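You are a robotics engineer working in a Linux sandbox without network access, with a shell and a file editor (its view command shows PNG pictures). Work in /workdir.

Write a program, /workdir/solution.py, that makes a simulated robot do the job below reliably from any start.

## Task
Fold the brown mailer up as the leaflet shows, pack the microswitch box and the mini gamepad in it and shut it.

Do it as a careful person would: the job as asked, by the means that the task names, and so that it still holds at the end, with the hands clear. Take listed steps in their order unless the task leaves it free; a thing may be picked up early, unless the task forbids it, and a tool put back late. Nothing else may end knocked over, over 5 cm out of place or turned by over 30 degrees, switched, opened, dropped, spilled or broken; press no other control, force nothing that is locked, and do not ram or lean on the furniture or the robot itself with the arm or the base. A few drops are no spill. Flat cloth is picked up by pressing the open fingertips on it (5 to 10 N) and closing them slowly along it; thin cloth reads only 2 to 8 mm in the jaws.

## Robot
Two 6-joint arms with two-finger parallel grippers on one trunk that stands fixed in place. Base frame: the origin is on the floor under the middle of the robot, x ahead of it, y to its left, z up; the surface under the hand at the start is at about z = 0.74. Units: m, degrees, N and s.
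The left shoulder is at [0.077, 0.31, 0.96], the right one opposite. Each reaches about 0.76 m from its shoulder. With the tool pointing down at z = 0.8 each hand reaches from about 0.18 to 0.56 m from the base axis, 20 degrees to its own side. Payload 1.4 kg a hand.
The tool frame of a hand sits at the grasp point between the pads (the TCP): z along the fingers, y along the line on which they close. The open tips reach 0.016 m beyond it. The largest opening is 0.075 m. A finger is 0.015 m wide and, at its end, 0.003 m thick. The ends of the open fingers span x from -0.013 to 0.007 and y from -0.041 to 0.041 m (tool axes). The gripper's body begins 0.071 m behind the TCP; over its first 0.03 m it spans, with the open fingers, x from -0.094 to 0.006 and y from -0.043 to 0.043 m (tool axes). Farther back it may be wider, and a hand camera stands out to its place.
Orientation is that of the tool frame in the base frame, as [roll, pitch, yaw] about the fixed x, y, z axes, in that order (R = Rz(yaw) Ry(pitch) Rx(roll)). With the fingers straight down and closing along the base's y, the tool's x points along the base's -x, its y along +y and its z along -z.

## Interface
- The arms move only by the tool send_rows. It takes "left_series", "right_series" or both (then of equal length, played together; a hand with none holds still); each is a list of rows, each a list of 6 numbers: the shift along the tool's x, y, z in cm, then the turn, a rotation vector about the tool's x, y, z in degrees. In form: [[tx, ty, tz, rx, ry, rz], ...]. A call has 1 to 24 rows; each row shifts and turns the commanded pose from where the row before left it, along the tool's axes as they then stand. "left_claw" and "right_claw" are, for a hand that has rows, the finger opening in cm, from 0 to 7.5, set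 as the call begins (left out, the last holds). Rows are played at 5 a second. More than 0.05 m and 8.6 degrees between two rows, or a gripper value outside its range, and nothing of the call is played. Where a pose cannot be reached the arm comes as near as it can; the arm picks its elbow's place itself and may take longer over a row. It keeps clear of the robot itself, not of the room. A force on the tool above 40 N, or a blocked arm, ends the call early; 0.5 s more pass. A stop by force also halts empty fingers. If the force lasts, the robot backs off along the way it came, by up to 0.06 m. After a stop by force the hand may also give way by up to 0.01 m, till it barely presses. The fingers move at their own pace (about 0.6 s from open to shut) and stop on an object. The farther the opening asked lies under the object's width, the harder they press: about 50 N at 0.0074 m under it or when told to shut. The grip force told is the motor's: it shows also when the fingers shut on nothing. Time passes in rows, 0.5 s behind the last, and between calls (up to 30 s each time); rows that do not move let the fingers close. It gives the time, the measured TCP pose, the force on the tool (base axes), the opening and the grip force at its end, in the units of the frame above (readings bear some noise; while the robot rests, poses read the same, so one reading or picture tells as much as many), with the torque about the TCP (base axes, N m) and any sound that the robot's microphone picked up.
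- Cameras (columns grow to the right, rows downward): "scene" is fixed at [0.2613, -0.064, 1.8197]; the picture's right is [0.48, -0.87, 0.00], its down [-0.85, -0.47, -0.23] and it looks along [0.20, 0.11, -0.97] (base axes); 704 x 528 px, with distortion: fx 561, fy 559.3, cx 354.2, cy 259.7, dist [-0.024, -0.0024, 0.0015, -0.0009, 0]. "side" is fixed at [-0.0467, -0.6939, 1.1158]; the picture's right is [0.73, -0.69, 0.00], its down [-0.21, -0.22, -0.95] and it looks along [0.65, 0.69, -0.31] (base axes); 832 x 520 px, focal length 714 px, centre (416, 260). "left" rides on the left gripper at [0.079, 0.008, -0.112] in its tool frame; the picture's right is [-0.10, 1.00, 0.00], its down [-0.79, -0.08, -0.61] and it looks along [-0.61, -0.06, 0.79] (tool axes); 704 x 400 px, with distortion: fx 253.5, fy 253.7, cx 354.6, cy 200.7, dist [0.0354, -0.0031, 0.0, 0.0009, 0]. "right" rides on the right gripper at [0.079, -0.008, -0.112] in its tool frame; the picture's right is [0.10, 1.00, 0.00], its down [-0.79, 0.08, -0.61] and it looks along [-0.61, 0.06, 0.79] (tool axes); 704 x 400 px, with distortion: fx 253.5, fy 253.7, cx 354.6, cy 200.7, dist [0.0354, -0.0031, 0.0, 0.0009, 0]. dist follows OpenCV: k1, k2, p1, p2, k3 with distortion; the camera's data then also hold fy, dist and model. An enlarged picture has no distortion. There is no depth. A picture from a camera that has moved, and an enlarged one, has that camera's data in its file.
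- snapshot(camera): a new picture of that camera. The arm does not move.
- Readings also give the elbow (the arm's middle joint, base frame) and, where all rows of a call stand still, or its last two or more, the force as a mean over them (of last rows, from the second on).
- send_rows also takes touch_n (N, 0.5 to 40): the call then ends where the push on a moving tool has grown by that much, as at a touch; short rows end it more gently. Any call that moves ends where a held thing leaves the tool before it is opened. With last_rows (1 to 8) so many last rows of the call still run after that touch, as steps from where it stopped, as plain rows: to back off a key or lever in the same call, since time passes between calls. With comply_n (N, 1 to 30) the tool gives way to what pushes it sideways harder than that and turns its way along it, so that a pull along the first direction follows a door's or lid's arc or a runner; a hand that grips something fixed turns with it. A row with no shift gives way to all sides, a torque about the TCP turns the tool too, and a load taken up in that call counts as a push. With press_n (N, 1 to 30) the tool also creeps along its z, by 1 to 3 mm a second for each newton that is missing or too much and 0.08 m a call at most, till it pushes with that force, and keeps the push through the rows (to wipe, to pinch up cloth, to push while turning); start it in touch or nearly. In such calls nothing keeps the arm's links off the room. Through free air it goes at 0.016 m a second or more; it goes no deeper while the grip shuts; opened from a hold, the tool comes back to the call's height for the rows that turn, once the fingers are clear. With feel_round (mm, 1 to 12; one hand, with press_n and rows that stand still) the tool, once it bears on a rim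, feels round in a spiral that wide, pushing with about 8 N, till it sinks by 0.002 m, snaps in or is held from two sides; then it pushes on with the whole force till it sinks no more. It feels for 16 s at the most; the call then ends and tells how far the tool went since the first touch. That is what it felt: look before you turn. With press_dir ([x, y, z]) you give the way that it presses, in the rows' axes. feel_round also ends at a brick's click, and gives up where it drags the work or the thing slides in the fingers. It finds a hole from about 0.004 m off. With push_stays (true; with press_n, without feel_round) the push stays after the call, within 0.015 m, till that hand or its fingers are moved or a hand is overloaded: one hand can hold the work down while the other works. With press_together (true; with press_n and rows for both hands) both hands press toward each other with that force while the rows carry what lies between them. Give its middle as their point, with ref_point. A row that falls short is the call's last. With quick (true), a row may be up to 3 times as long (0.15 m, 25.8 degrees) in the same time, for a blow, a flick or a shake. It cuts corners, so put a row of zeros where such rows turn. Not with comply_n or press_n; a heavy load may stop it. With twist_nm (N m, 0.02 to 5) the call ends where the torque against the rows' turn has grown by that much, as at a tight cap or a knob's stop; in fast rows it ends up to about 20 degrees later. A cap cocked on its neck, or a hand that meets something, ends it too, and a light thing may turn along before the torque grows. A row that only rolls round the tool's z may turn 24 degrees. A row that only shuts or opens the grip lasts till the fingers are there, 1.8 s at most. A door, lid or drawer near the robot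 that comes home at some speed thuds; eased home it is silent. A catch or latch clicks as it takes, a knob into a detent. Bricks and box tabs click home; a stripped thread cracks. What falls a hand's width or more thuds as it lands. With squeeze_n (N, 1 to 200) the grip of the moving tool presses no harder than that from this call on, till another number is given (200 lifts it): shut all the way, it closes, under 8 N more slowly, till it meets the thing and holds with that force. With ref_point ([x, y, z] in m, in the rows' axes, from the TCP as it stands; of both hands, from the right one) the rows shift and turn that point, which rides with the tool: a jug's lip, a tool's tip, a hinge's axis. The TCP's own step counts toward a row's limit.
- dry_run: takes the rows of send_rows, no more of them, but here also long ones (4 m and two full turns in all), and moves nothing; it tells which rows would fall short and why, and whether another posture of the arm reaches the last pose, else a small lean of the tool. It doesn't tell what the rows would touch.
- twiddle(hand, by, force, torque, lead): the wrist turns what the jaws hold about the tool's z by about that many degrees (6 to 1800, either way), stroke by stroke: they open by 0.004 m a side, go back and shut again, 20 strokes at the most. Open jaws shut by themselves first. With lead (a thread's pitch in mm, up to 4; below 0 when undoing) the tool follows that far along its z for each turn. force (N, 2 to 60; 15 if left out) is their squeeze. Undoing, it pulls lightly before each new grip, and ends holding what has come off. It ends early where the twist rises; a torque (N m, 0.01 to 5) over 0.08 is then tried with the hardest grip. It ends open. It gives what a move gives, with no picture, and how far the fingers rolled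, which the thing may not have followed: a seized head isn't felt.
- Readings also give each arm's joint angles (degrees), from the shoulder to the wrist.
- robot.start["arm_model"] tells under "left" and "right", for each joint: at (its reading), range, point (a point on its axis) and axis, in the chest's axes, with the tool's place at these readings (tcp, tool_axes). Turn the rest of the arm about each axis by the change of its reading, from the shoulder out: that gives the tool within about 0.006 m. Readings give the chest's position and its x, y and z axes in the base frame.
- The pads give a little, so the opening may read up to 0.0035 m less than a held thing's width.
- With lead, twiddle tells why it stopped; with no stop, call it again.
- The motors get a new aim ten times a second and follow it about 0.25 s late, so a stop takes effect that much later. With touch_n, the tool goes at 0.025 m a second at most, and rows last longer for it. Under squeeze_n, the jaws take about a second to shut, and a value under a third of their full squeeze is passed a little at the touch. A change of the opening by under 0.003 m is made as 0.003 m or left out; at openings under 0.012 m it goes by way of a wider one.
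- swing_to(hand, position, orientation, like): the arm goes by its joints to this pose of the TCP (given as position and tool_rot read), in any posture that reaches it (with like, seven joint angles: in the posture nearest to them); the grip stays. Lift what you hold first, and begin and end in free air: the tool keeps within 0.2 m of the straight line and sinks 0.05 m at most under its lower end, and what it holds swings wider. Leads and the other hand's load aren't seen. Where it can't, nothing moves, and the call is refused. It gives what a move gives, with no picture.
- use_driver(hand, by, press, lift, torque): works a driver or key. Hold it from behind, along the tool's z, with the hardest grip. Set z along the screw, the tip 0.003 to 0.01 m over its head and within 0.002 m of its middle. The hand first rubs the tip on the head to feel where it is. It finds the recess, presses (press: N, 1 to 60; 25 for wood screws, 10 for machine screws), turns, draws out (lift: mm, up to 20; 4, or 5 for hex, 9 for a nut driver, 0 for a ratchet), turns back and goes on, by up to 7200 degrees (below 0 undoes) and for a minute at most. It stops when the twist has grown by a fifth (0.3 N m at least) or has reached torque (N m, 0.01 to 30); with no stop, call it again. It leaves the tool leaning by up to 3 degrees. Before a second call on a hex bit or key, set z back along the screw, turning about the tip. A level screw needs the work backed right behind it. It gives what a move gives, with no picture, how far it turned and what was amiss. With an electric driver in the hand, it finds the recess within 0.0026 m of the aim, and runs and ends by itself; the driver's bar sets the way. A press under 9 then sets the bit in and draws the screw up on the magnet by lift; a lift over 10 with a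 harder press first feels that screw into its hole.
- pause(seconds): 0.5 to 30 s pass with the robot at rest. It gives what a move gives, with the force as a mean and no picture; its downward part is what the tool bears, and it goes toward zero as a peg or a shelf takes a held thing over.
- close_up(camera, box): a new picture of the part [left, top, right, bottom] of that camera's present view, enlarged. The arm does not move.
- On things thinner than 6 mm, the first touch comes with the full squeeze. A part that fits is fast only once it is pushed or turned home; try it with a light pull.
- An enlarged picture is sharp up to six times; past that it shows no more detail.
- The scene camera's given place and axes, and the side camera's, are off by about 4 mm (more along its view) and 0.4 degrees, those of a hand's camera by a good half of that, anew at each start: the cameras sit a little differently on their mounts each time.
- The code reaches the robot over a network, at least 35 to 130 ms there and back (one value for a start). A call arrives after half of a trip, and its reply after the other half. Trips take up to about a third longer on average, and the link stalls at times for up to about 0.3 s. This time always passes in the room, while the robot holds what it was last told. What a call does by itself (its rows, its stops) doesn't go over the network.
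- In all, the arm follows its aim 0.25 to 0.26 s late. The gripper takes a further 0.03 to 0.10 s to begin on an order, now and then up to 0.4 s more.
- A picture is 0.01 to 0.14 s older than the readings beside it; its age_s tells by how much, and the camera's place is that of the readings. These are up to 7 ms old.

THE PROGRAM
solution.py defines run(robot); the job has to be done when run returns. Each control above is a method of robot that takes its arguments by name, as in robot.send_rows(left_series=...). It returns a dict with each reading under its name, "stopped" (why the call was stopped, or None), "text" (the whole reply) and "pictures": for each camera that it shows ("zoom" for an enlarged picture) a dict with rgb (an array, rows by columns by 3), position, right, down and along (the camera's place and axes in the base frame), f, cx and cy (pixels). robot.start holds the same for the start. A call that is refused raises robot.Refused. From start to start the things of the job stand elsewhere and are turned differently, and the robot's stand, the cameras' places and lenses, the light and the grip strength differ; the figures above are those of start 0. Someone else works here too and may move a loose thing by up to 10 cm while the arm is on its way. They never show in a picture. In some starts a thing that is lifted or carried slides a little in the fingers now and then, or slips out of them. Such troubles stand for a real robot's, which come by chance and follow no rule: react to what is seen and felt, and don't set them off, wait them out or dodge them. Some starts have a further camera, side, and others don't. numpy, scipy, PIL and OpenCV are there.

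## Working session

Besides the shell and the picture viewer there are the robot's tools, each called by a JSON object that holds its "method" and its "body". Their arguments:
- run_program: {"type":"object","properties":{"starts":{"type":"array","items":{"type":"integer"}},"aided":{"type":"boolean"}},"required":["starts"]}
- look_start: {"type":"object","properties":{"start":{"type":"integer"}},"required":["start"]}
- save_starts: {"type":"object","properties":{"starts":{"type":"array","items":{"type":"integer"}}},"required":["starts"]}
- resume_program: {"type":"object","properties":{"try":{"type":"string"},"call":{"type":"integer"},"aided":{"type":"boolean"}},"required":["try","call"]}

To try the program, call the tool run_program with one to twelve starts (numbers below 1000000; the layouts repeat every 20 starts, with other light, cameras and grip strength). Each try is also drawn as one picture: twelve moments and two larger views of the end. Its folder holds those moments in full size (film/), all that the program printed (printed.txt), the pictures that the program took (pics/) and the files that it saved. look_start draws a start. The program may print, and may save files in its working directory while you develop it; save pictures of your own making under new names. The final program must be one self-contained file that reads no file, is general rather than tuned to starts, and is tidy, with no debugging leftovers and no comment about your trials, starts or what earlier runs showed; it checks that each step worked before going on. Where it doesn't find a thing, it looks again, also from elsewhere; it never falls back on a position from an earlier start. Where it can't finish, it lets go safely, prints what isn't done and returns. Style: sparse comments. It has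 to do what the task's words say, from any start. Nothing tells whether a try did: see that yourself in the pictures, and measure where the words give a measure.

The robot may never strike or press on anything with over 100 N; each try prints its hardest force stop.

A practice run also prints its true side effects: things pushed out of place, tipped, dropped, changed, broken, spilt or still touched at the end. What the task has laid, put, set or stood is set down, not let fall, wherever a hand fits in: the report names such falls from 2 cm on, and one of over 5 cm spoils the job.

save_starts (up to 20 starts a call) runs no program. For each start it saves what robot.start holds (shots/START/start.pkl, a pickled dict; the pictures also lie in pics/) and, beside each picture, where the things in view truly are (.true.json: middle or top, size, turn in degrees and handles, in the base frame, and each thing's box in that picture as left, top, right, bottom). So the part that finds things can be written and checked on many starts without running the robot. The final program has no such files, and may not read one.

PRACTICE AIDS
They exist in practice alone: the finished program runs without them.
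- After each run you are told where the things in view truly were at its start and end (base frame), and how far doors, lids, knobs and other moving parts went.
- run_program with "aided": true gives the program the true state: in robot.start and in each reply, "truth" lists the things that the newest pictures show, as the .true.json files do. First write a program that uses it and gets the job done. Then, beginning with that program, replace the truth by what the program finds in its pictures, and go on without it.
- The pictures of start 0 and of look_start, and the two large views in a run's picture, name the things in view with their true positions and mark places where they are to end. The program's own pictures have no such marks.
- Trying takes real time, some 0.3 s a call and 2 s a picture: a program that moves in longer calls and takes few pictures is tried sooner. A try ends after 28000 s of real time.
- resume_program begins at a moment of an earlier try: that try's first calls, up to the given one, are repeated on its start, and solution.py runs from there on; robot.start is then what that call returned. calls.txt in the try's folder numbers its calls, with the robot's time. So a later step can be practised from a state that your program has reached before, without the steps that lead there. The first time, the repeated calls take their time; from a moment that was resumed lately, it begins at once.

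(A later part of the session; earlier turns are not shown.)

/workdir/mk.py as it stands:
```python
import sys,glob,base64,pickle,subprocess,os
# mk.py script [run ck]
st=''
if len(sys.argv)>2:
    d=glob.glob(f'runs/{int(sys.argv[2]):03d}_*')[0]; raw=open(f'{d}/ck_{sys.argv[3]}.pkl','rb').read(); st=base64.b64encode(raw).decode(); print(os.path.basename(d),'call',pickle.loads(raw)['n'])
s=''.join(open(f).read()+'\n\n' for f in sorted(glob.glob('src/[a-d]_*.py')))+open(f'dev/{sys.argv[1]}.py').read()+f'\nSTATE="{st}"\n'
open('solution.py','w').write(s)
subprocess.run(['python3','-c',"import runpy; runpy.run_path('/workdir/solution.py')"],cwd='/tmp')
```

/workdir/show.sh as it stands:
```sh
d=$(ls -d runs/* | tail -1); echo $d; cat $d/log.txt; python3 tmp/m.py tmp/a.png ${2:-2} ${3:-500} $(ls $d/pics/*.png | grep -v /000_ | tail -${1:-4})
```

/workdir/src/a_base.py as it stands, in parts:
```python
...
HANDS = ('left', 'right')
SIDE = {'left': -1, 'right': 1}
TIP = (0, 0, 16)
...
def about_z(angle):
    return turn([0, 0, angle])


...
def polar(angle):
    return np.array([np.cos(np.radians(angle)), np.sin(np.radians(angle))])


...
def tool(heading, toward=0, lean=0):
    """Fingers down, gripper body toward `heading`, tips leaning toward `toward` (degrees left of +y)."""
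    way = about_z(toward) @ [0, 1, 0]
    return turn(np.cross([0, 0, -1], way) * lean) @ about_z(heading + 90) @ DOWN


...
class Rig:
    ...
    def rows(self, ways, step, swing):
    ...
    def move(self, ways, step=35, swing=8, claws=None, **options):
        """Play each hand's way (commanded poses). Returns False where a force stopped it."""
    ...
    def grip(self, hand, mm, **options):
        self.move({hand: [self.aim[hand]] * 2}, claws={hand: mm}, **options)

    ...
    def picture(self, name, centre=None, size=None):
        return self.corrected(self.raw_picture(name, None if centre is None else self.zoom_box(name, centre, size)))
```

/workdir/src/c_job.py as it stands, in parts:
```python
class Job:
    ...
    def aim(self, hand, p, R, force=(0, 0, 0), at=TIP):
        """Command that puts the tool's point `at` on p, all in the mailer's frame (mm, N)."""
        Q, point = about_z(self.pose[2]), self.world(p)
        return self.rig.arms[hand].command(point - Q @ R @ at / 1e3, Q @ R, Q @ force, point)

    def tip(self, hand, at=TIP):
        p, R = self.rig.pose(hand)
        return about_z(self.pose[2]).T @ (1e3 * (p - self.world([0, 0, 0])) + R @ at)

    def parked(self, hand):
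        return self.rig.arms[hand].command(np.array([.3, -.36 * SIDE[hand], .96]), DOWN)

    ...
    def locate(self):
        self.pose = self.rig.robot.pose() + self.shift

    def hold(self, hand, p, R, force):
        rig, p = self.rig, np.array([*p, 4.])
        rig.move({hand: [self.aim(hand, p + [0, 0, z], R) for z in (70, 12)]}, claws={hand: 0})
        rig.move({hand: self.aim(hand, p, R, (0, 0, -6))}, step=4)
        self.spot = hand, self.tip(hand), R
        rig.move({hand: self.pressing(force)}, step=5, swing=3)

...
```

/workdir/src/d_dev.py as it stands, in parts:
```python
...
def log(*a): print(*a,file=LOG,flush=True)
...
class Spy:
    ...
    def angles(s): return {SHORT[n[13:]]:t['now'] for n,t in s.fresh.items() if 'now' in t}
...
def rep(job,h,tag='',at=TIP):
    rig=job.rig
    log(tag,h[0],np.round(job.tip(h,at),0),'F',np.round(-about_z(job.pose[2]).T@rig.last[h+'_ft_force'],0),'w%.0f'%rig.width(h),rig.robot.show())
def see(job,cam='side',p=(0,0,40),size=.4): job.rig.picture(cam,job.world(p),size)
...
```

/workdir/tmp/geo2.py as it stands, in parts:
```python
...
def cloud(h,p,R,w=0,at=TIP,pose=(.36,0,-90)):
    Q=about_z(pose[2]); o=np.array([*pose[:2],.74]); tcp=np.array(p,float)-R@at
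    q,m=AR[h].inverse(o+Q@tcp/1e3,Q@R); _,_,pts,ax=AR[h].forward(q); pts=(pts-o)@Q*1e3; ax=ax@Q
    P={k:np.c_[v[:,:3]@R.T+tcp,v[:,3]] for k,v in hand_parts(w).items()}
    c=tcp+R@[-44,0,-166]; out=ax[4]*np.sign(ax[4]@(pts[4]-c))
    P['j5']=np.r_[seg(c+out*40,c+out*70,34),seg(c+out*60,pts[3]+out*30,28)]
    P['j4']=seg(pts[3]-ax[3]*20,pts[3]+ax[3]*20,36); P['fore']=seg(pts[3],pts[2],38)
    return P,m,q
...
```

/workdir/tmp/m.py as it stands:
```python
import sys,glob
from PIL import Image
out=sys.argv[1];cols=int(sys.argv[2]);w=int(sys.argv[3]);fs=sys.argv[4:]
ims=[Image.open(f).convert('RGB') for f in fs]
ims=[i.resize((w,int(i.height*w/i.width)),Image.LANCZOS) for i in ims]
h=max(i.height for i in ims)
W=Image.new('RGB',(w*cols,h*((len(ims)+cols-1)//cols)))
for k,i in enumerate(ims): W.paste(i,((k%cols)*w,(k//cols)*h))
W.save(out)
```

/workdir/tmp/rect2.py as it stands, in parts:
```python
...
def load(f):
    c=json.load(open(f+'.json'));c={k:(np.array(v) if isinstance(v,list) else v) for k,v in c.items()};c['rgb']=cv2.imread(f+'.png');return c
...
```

```bash
cd /workdir; cat > dev/f2.py <<'E'
def script(job):
    rig=job.rig; see(job,'scene',(0,50,0),.7); job.locate()
    R=tool(0,0,10); at=TIP
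    def W(y,z,f=(0,0),x=0): return job.aim('right',(x,y,z),R,(0,*f),at)
    rig.move({'right':W(-122,40)},claws={'right':0})
    job.hold('left',(-60,30),tool(-90,-90,40),(0,0,-15)); job.locate(); rep(job,'left','hold')
    rig.move({'right':W(-125,10)}); rig.move({'right':W(-125,2,(0,-2))},step=4); rep(job,'right','table',at)
    z0=job.tip('right',at)[2]
    rig.move({'right':W(-104,z0,(2,-1))},step=4); rep(job,'right','slide',at)
    rig.picture('right')
    y0=job.tip('right',at)[1]
    rig.grip('right',30); rep(job,'right','open'); log(rig.last['right_finger_force'])
    rig.picture('right'); see(job,'side',(0,-100,10),.15)
    def arc(t,N,T):
        c,s=polar(t); return W(y0+56-56*c,z0+56*s,(N*c+T*s,-N*s+T*c))
    for t in (3,6,10,15,20,30,40,50,60):
        rig.move({'right':arc(t,1,min(4,1+t/5))},step=8); rep(job,'right',t,at)
        if t in(10,40): see(job,'side',(0,-80,10),.25)
        if t>6 and rig.robot.angles()['front']<3: break
    rig.grip('right',0); rep(job,'right','off',at)
E
python3 mk.py f2 25 placed
```

```text
025_start7 call 24
```

{"method": "resume_program", "body": {"try": "025_start7", "call": 24, "aided": true}}

```text
start 7: the program ran to its end; ended at 40 s after 7 calls; force stops 0; side effects: mailer is still touched; picture: runs/027_start7/film.png
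truly, at the start (base frame, m): brown mailer middle [0.412, -0.028, 0.741], turned -83.0 degrees; microswitch box middle [0.514, -0.332, 0.748], turned -22.0 degrees; brown mailer inside top [0.416, -0.027, 0.743], turned -83.0 degrees; mini gamepad middle [0.439, 0.347, 0.748], turned -146.0 degrees; brown mailer right front ear middle [0.347, -0.145, 0.741], turned to -0.0 degrees (shut 90.0, open 0.0); brown mailer front wall middle [0.332, -0.038, 0.741], turned to 0.0 degrees (shut 90.0, open 0.0); brown mailer right outer wall middle [0.428, -0.145, 0.741], turned to -0.0 degrees (shut 90.0, open 0.0); brown mailer right wall top middle [0.432, -0.177, 0.741], turned to -0.0 degrees (shut 90.0, open 0.0); brown mailer right inner wall middle [0.436, -0.209, 0.741], turned to -0.0 degrees (shut 90.0, open 0.0); brown mailer left front ear middle [0.32, 0.069, 0.741], turned to -0.0 degrees (shut 90.0, open 0.0); brown mailer right back ear middle [0.505, -0.124, 0.741], turned to 0.0 degrees (shut 90.0, open 0.0); brown mailer back wall middle [0.493, -0.017, 0.741], turned to -0.0 degrees (shut 90.0, open 0.0); brown mailer left outer wall middle [0.397, 0.089, 0.741], turned to -0.0 degrees (shut 90.0, open 0.0); brown mailer left wall top middle [0.393, 0.122, 0.741], turned to -0.0 degrees (shut 90.0, open 0.0); brown mailer left back ear middle [0.477, 0.089, 0.741], turned to 0.0 degrees (shut 90.0, open 0.0); brown mailer right lid wing middle [0.584, -0.105, 0.741], turned to 0.0 degrees (shut 90.0, open 0.0)
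truly, at the end (base frame, m): brown mailer middle [0.389, -0.016, 0.741], turned -88.0 degrees; microswitch box middle [0.514, -0.332, 0.748], turned -22.0 degrees; brown mailer inside top [0.393, -0.016, 0.743], turned -88.0 degrees; mini gamepad middle [0.439, 0.347, 0.748], turned -146.0 degrees; brown mailer front wall middle [0.308, -0.019, 0.742], turned to 0.0 degrees (shut 90.0, open 0.0); brown mailer left outer wall middle [0.384, 0.102, 0.741], turned to 0.0 degrees (shut 90.0, open 0.0); brown mailer left back ear middle [0.463, 0.095, 0.741], turned to 0.0 degrees (shut 90.0, open 0.0); brown mailer left wall top middle [0.382, 0.135, 0.742], turned to 0.2 degrees (shut 90.0, open 0.0); brown mailer back wall middle [0.47, -0.012, 0.741], turned to 0.0 degrees (shut 90.0, open 0.0); brown mailer left inner wall middle [0.381, 0.167, 0.742], turned to -0.0 degrees (shut 90.0, open 0.0); brown mailer left front ear middle [0.304, 0.088, 0.742], turned to 0.0 degrees (shut 90.0, open 0.0); brown mailer right front ear middle [0.314, -0.126, 0.742], turned to 0.0 degrees (shut 90.0, open 0.0); brown mailer left lid wing middle [0.545, 0.09, 0.742], turned to 0.0 degrees (shut 90.0, open 0.0); brown mailer lid middle [0.549, -0.009, 0.742], turned to 0.0 degrees (shut 90.0, open 0.0); brown mailer right outer wall middle [0.394, -0.134, 0.742], turned to -0.0 degrees (shut 90.0, open 0.0); brown mailer right back ear middle [0.473, -0.12, 0.742], turned to 0.1 degrees (shut 90.0, open 0.0)
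truly, parts that move: brown mailer right front ear turns from 90 (shut) to 0 (open) degrees: -0 at the start, -0 to -0 on the way, 0 at the end; brown mailer front wall turns from 90 (shut) to 0 (open) degrees: 0 at the start, 0 to 0 on the way, 0 at the end; brown mailer right outer wall turns from 90 (shut) to 0 (open) degrees: -0 at the start, -0 to -0 on the way, -0 at the end; brown mailer right wall top turns from 90 (shut) to 0 (open) degrees: -0 at the start, -0 to 0.1 on the way, 0.1 at the end; brown mailer right inner wall turns from 90 (shut) to 0 (open) degrees: -0 at the start, -0 to -0 on the way, -0 at the end; brown mailer left front ear turns from 90 (shut) to 0 (open) degrees: -0 at the start, -0 to -0 on the way, 0 at the end; brown mailer right back ear turns from 90 (shut) to 0 (open) degrees: 0 at the start, 0 to 0.1 on the way, 0.1 at the end; brown mailer back wall turns from 90 (shut) to 0 (open) degrees: -0 at the start, -0 to -0 on the way, 0 at the end
```

```bash
cd /workdir; sh show.sh 4 2 600
```

```text
runs/027_start7
hold l [-60.  26.  10.] F [ -1.  -2. -15.] w0  | 0.389 -0.016 -88
   >> right hand out of reach, approached as far as the arm can: row 2 (row 2: the arm would meet the robot's body; short by 0.003 m and 0.0 degrees)
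Traceback (most recent call last):
  File "solution.py", line 454, in run
    try: script(job)
         ~~~~~~^^^^^
  File "solution.py", line 465, in script
    rig.move({'right':W(-125,10)}); rig.move({'right':W(-125,2,(0,-2))},step=4); rep(job,'right','table',at)
                                    ~~~~~~~~^^^^^^^^^^^^^^^^^^^^^^^^^^^^^^^^^^^
  File "solution.py", line 198, in move
    raise Failed('an arm could not follow its way')
<run_path>.Failed: an arm could not follow its way

== checkpoint end 31 39.7  | 0.389 -0.016 -88
```

View /workdir/tmp/a.png

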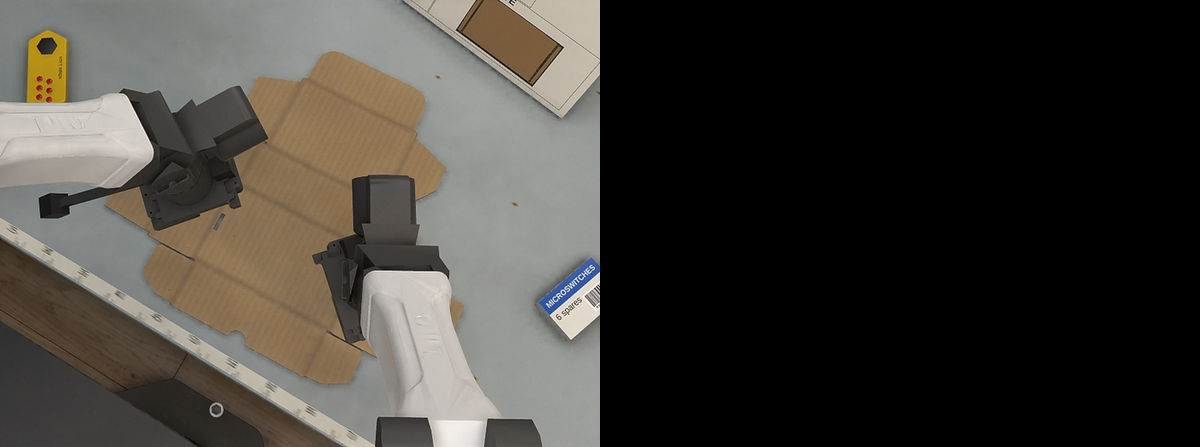

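```bash
cd /workdir; sed -i 's/R=tool(0,0,10)/R=tool(160,70,8)/' dev/f2.py; python3 mk.py f2 25 placed
```

```text
025_start7 call 24
```

{"method": "resume_program", "body": {"try": "025_start7", "call": 24, "aided": true}}

```text
start 7: the program ran to its end; ended at 40 s after 6 calls; force stops 0; side effects: mailer is still touched; picture: runs/028_start7/film.png
truly, at the start (base frame, m): brown mailer middle [0.412, -0.028, 0.741], turned -83.0 degrees; microswitch box middle [0.514, -0.332, 0.748], turned -22.0 degrees; brown mailer inside top [0.416, -0.027, 0.743], turned -83.0 degrees; mini gamepad middle [0.439, 0.347, 0.748], turned -146.0 degrees; brown mailer right front ear middle [0.347, -0.145, 0.741], turned to -0.0 degrees (shut 90.0, open 0.0); brown mailer front wall middle [0.332, -0.038, 0.741], turned to 0.0 degrees (shut 90.0, open 0.0); brown mailer right outer wall middle [0.428, -0.145, 0.741], turned to -0.0 degrees (shut 90.0, open 0.0); brown mailer right wall top middle [0.432, -0.177, 0.741], turned to -0.0 degrees (shut 90.0, open 0.0); brown mailer right inner wall middle [0.436, -0.209, 0.741], turned to -0.0 degrees (shut 90.0, open 0.0); brown mailer left front ear middle [0.32, 0.069, 0.741], turned to -0.0 degrees (shut 90.0, open 0.0); brown mailer right back ear middle [0.505, -0.124, 0.741], turned to 0.0 degrees (shut 90.0, open 0.0); brown mailer back wall middle [0.493, -0.017, 0.741], turned to -0.0 degrees (shut 90.0, open 0.0); brown mailer left outer wall middle [0.397, 0.089, 0.741], turned to -0.0 degrees (shut 90.0, open 0.0); brown mailer left wall top middle [0.393, 0.122, 0.741], turned to -0.0 degrees (shut 90.0, open 0.0); brown mailer left back ear middle [0.477, 0.089, 0.741], turned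 to 0.0 degrees (shut 90.0, open 0.0); brown mailer right lid wing middle [0.584, -0.105, 0.741], turned to 0.0 degrees (shut 90.0, open 0.0)
truly, at the end (base frame, m): brown mailer middle [0.389, -0.016, 0.741], turned -88.0 degrees; microswitch box middle [0.514, -0.332, 0.748], turned -22.0 degrees; brown mailer inside top [0.393, -0.016, 0.743], turned -88.0 degrees; mini gamepad middle [0.439, 0.347, 0.748], turned -146.0 degrees; brown mailer left outer wall middle [0.384, 0.102, 0.741], turned to 0.0 degrees (shut 90.0, open 0.0); brown mailer left back ear middle [0.463, 0.095, 0.741], turned to 0.0 degrees (shut 90.0, open 0.0); brown mailer front wall middle [0.308, -0.019, 0.742], turned to 0.0 degrees (shut 90.0, open 0.0); brown mailer left wall top middle [0.382, 0.135, 0.742], turned to 0.2 degrees (shut 90.0, open 0.0); brown mailer back wall middle [0.47, -0.012, 0.741], turned to 0.0 degrees (shut 90.0, open 0.0); brown mailer left front ear middle [0.304, 0.088, 0.742], turned to 0.0 degrees (shut 90.0, open 0.0); brown mailer left inner wall middle [0.381, 0.167, 0.742], turned to -0.0 degrees (shut 90.0, open 0.0); brown mailer right front ear middle [0.314, -0.126, 0.742], turned to 0.0 degrees (shut 90.0, open 0.0); brown mailer left lid wing middle [0.545, 0.09, 0.742], turned to 0.0 degrees (shut 90.0, open 0.0); brown mailer lid middle [0.549, -0.009, 0.742], turned to 0.0 degrees (shut 90.0, open 0.0); brown mailer right outer wall middle [0.394, -0.134, 0.742], turned to -0.0 degrees (shut 90.0, open 0.0); brown mailer right back ear middle [0.473, -0.12, 0.742], turned to 0.1 degrees (shut 90.0, open 0.0)
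truly, parts that move: brown mailer right front ear turns from 90 (shut) to 0 (open) degrees: -0 at the start, -0 to -0 on the way, 0 at the end; brown mailer front wall turns from 90 (shut) to 0 (open) degrees: 0 at the start, 0 to 0 on the way, 0 at the end; brown mailer right outer wall turns from 90 (shut) to 0 (open) degrees: -0 at the start, -0 to -0 on the way, -0 at the end; brown mailer right wall top turns from 90 (shut) to 0 (open) degrees: -0 at the start, -0 to 0.1 on the way, 0.1 at the end; brown mailer right inner wall turns from 90 (shut) to 0 (open) degrees: -0 at the start, -0 to -0 on the way, -0 at the end; brown mailer left front ear turns from 90 (shut) to 0 (open) degrees: -0 at the start, -0 to -0 on the way, 0 at the end; brown mailer right back ear turns from 90 (shut) to 0 (open) degrees: 0 at the start, 0 to 0.1 on the way, 0.1 at the end; brown mailer back wall turns from 90 (shut) to 0 (open) degrees: -0 at the start, -0 to -0 on the way, 0 at the end
```

```bash
cd /workdir; sh show.sh 4 2 500
```

```text
runs/028_start7
hold l [-59.  24.   9.] F [ -0.  -1. -12.] w0  | 0.389 -0.016 -88
   >> right hand out of reach, approached as far as the arm can: row 1 (row 1: the arm would meet the robot's body; short by 0.03 m and 0.0 degrees)
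Traceback (most recent call last):
  File "solution.py", line 454, in run
    try: script(job)
         ~~~~~~^^^^^
  File "solution.py", line 465, in script
    rig.move({'right':W(-125,10)}); rig.move({'right':W(-125,2,(0,-2))},step=4); rep(job,'right','table',at)
    ~~~~~~~~^^^^^^^^^^^^^^^^^^^^^^
  File "solution.py", line 198, in move
    raise Failed('an arm could not follow its way')
<run_path>.Failed: an arm could not follow its way

== checkpoint end 30 40.4  | 0.389 -0.016 -88
```

View /workdir/tmp/a.png

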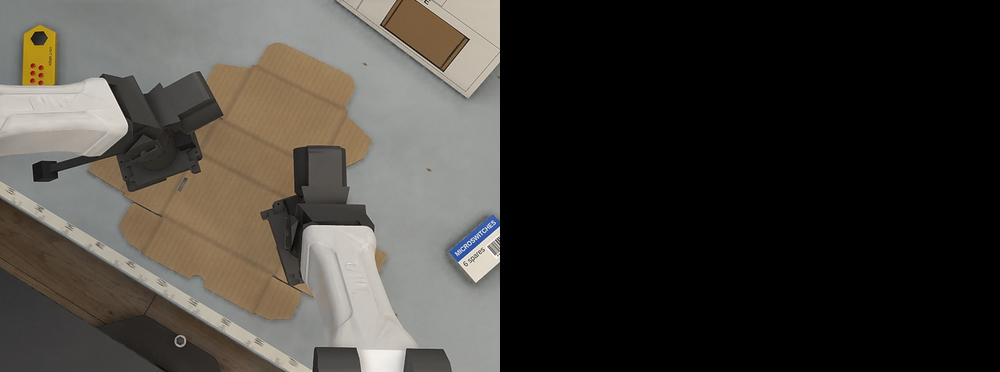

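```bash
cd /workdir; cat > dev/f3.py <<'E'
import re
def script(job):
    rig=job.rig; rig.move({h:job.parked(h) for h in HANDS}); out=[]; Q=about_z(-90); rng=np.random.default_rng(0)
    def probe(kind,P,R,d):
        ways={h:[(P[h]+[0,0,.1],R[h]),(P[h],R[h])]+[(P[h]+d[h]*k,R[h]) for k in range(1,22)] for h in P}
        r=rig.robot.r.dry_run(**{h+'_series':v for h,v in rig.rows(ways,5000,500).items()})
        out.append((kind,P,R,d,r['text']))
    for i in range(70):
        R=Q@tool(rng.uniform(-40,160),rng.uniform(-20,100),rng.uniform(0,40))
        probe('body',{'right':np.array([.38,rng.uniform(-.2,.03),rng.uniform(.76,.84)])},{'right':R},{'right':np.array([-.01,0,0])})
    for i in range(110):
        R={h:Q@tool(s*rng.uniform(-40,140),s*rng.uniform(20,100),rng.uniform(0,45)) for h,s in SIDE.items()}
        probe('arms',{h:np.array([rng.uniform(.33,.42),-s*.16,rng.uniform(.76,.84)]) for h,s in SIDE.items()},R,{h:np.array([0,s*.008,0]) for h,s in SIDE.items()})
    pickle.dump(out,open('probe.pkl','wb'))
    for k in (0,1,70,71): log(out[k][4][:700])
E
python3 mk.py f3 25 placed
```

```text
025_start7 call 24
```

{"method": "resume_program", "body": {"try": "025_start7", "call": 24}}

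```text
start 7: the program ran to its end; ended at 59 s after 181 calls; force stops 0; side effects: none; picture: runs/029_start7/film.png
truly, at the start (base frame, m): brown mailer middle [0.412, -0.028, 0.741], turned -83.0 degrees; microswitch box middle [0.514, -0.332, 0.748], turned -22.0 degrees; brown mailer inside top [0.416, -0.027, 0.743], turned -83.0 degrees; mini gamepad middle [0.439, 0.347, 0.748], turned -146.0 degrees; brown mailer right front ear middle [0.347, -0.145, 0.741], turned to -0.0 degrees (shut 90.0, open 0.0); brown mailer front wall middle [0.332, -0.038, 0.741], turned to 0.0 degrees (shut 90.0, open 0.0); brown mailer right outer wall middle [0.428, -0.145, 0.741], turned to -0.0 degrees (shut 90.0, open 0.0); brown mailer right wall top middle [0.432, -0.177, 0.741], turned to -0.0 degrees (shut 90.0, open 0.0); brown mailer right inner wall middle [0.436, -0.209, 0.741], turned to -0.0 degrees (shut 90.0, open 0.0); brown mailer left front ear middle [0.32, 0.069, 0.741], turned to -0.0 degrees (shut 90.0, open 0.0); brown mailer right back ear middle [0.505, -0.124, 0.741], turned to 0.0 degrees (shut 90.0, open 0.0); brown mailer back wall middle [0.493, -0.017, 0.741], turned to -0.0 degrees (shut 90.0, open 0.0); brown mailer left outer wall middle [0.397, 0.089, 0.741], turned to -0.0 degrees (shut 90.0, open 0.0); brown mailer left wall top middle [0.393, 0.122, 0.741], turned to -0.0 degrees (shut 90.0, open 0.0); brown mailer left back ear middle [0.477, 0.089, 0.741], turned to 0.0 degrees (shut 90.0, open 0.0); brown mailer right lid wing middle [0.584, -0.105, 0.741], turned to 0.0 degrees (shut 90.0, open 0.0)
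truly, at the end (base frame, m): brown mailer middle [0.389, -0.016, 0.742], turned -88.0 degrees; microswitch box middle [0.514, -0.332, 0.748], turned -22.0 degrees; brown mailer inside top [0.393, -0.016, 0.743], turned -88.0 degrees; mini gamepad middle [0.439, 0.347, 0.748], turned -146.0 degrees; brown mailer right inner wall middle [0.396, -0.198, 0.742], turned to -0.0 degrees (shut 90.0, open 0.0); brown mailer left inner wall middle [0.381, 0.167, 0.742], turned to -0.0 degrees (shut 90.0, open 0.0); brown mailer right wall top middle [0.395, -0.166, 0.742], turned to 0.1 degrees (shut 90.0, open 0.0); brown mailer right front ear middle [0.314, -0.126, 0.742], turned to 0.0 degrees (shut 90.0, open 0.0); brown mailer left wall top middle [0.382, 0.135, 0.742], turned to 0.2 degrees (shut 90.0, open 0.0); brown mailer right outer wall middle [0.394, -0.134, 0.742], turned to 0.0 degrees (shut 90.0, open 0.0); brown mailer left outer wall middle [0.384, 0.102, 0.742], turned to -0.0 degrees (shut 90.0, open 0.0); brown mailer left front ear middle [0.304, 0.088, 0.742], turned to 0.0 degrees (shut 90.0, open 0.0); brown mailer right back ear middle [0.473, -0.12, 0.742], turned to 0.1 degrees (shut 90.0, open 0.0); brown mailer left back ear middle [0.463, 0.095, 0.742], turned to 0.0 degrees (shut 90.0, open 0.0); brown mailer front wall middle [0.308, -0.019, 0.742], turned to 0.0 degrees (shut 90.0, open 0.0); brown mailer right lid wing middle [0.553, -0.107, 0.742], turned to 0.0 degrees (shut 90.0, open 0.0)
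truly, parts that move: brown mailer right front ear turns from 90 (shut) to 0 (open) degrees: -0 at the start, -0 to -0 on the way, 0 at the end; brown mailer front wall turns from 90 (shut) to 0 (open) degrees: 0 at the start, 0 to 0 on the way, 0 at the end; brown mailer right outer wall turns from 90 (shut) to 0 (open) degrees: -0 at the start, -0 to -0 on the way, 0 at the end; brown mailer right wall top turns from 90 (shut) to 0 (open) degrees: -0 at the start, -0 to 0.1 on the way, 0.1 at the end; brown mailer right inner wall turns from 90 (shut) to 0 (open) degrees: -0 at the start, -0 to -0 on the way, -0 at the end; brown mailer left front ear turns from 90 (shut) to 0 (open) degrees: -0 at the start, -0 to -0 on the way, 0 at the end; brown mailer right back ear turns from 90 (shut) to 0 (open) degrees: 0 at the start, 0 to 0.1 on the way, 0.1 at the end; brown mailer back wall turns from 90 (shut) to 0 (open) degrees: -0 at the start, -0 to -0 on the way, -0 at the end
```

```bash
cd /workdir; cat $(ls -d runs/* | tail -1)/log.txt
```

```text
right hand would fall short: row 23 (row 23: the arm would meet the robot's body; short by 0.011 m and 0.0 degrees; no clear posture reaches the last pose from here)
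right hand would fall short: row 18, 19, 20, 21, 22, 23 (row 18: the arm would meet the robot's body; short by 0.007 m and 0.0 degrees; no clear posture reaches the last pose from here)
every row is in reach
every row is in reach
== checkpoint end 25 30.2 
```

```bash
cd /workdir; cat > tmp/t.py <<'E'
exec(open('/workdir/tmp/geo2.py').read())
import re
D=pickle.load(open('runs/029_start7/probe.pkl','rb'))
def world(h,p,R):
    P,m,q=cloud(h,(p-[0,0,.74])*1e3,R,0,(0,0,0),(0,0,0)); return P,m
B=[];A=[]
for kind,P,R,d,t in D:
    m=re.findall(r'\(row (\d+): ([^;]*); short by ([\d.]+)',t)
    if not m: 
        k=21; why='ok'
    else:
        r,why,sh=min(m,key=lambda a:int(a[0])); k=int(r)-2-min(1,float(sh)/np.linalg.norm(d['right']))
        if int(r)<=2: continue
    C={h:world(h,P[h]+d[h]*k,R[h]) for h in P}
    if kind=='body' and 'body' in why:
        L=sorted((round((v[:,0]-v[:,3]).min()),n,round(v[(v[:,0]-v[:,3]).argmin(),2]+740),round(v[(v[:,0]-v[:,3]).argmin(),1])) for n,v in C['right'][0].items() if n!='fore'); B.append(L[0])
    if kind=='arms' and (why=='ok' or 'other' in why):
        best=min((round((np.linalg.norm(a[:,None,:3]-b[None,:,:3],axis=2)-a[:,None,3]-b[None,:,3]).min()),*sorted((k,l))) for k,a in C['left'][0].items() for l,b in C['right'][0].items() for a,b in [(a[::3] if len(a)>200 else a,b[::3] if len(b)>200 else b)])
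        A.append((why=='ok',best[1]+'-'+best[2],best[0]))
for n in set(b[1] for b in B): print(n,sorted([(b[2],b[0]) for b in B if b[1]==n]))
for ok in (False,True):
  for n in set(a[1] for a in A if a[0]==ok): print(ok,n,sorted(a[2] for a in A if a[1]==n and a[0]==ok))
E
python3 tmp/t.py
```

```text
body [(884, 151), (901, 100), (904, 111)]
j4 [(969, 100), (981, 92), (982, 104), (992, 103), (996, 118), (1000, 127), (1003, 106), (1007, 101), (1008, 146), (1008, 156), (1009, 111), (1016, 107), (1016, 152), (1018, 114), (1021, 82), (1022, 111), (1023, 128), (1024, 110), (1028, 137), (1032, 78), (1032, 79), (1032, 83), (1035, 84), (1035, 114), (1036, 98), (1036, 130), (1043, 130), (1043, 136), (1045, 74), (1046, 70), (1049, 96), (1054, 134), (1060, 58), (1062, 137), (1066, 125), (1069, 120), (1071, 96)]
cam [(820, 155), (832, 158), (834, 152), (837, 155), (851, 156), (856, 154), (859, 160), (867, 145), (871, 105), (873, 136), (876, 80), (879, 129), (880, 137), (881, 69), (882, 64), (887, 88), (897, 69), (897, 100), (898, 98), (903, 64), (905, 68), (914, 87), (921, 43), (922, 88), (927, 42), (932, 71), (937, 95), (939, 82), (942, 63)]
False body-motor [-17, -11, -5, -1, 2]
False j5-j5 [-5, -4, -4, -4, -2, -2, -1, 1, 2, 4, 8, 8, 13, 14, 19]
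False finger-motor [-11, -10]
False j5-motor [5]
False j4-j5 [-2, 2, 7]
False body-body [6, 8, 9]
False cam-finger [-1]
False body-finger [1, 2, 3, 3, 4, 8]
False body-j5 [8]
True motor-motor [-53, -45]
True cam-j5 [-36, -18]
True fore-fore [-56, -41, -21]
True j5-j5 [-55, -48, -45, -42, -41, -40, -17]
True body-motor [-27, -13, -10, -3, -1]
True j5-motor [-47, -45, -35, -28, -26]
True cam-motor [-32, -30, -3, 2]
True finger-motor [-26]
True j4-j5 [-56, -50, -43, -41, -39, -35, -34, -30, -23]
True j4-j4 [-41]
True body-body [2, 2, 47]
True cam-cam [-28, -25]
True finger-finger [0, 0, 1, 1, 1, 1, 13]
True cam-finger [0]
True body-finger [1, 1, 3, 4, 14]
True fore-j4 [-70, -68, -59, -38]
True body-cam [-7, -2, -1]
True fore-j5 [-54, -52, -50, -49, -48, -37, -34, -17]
```

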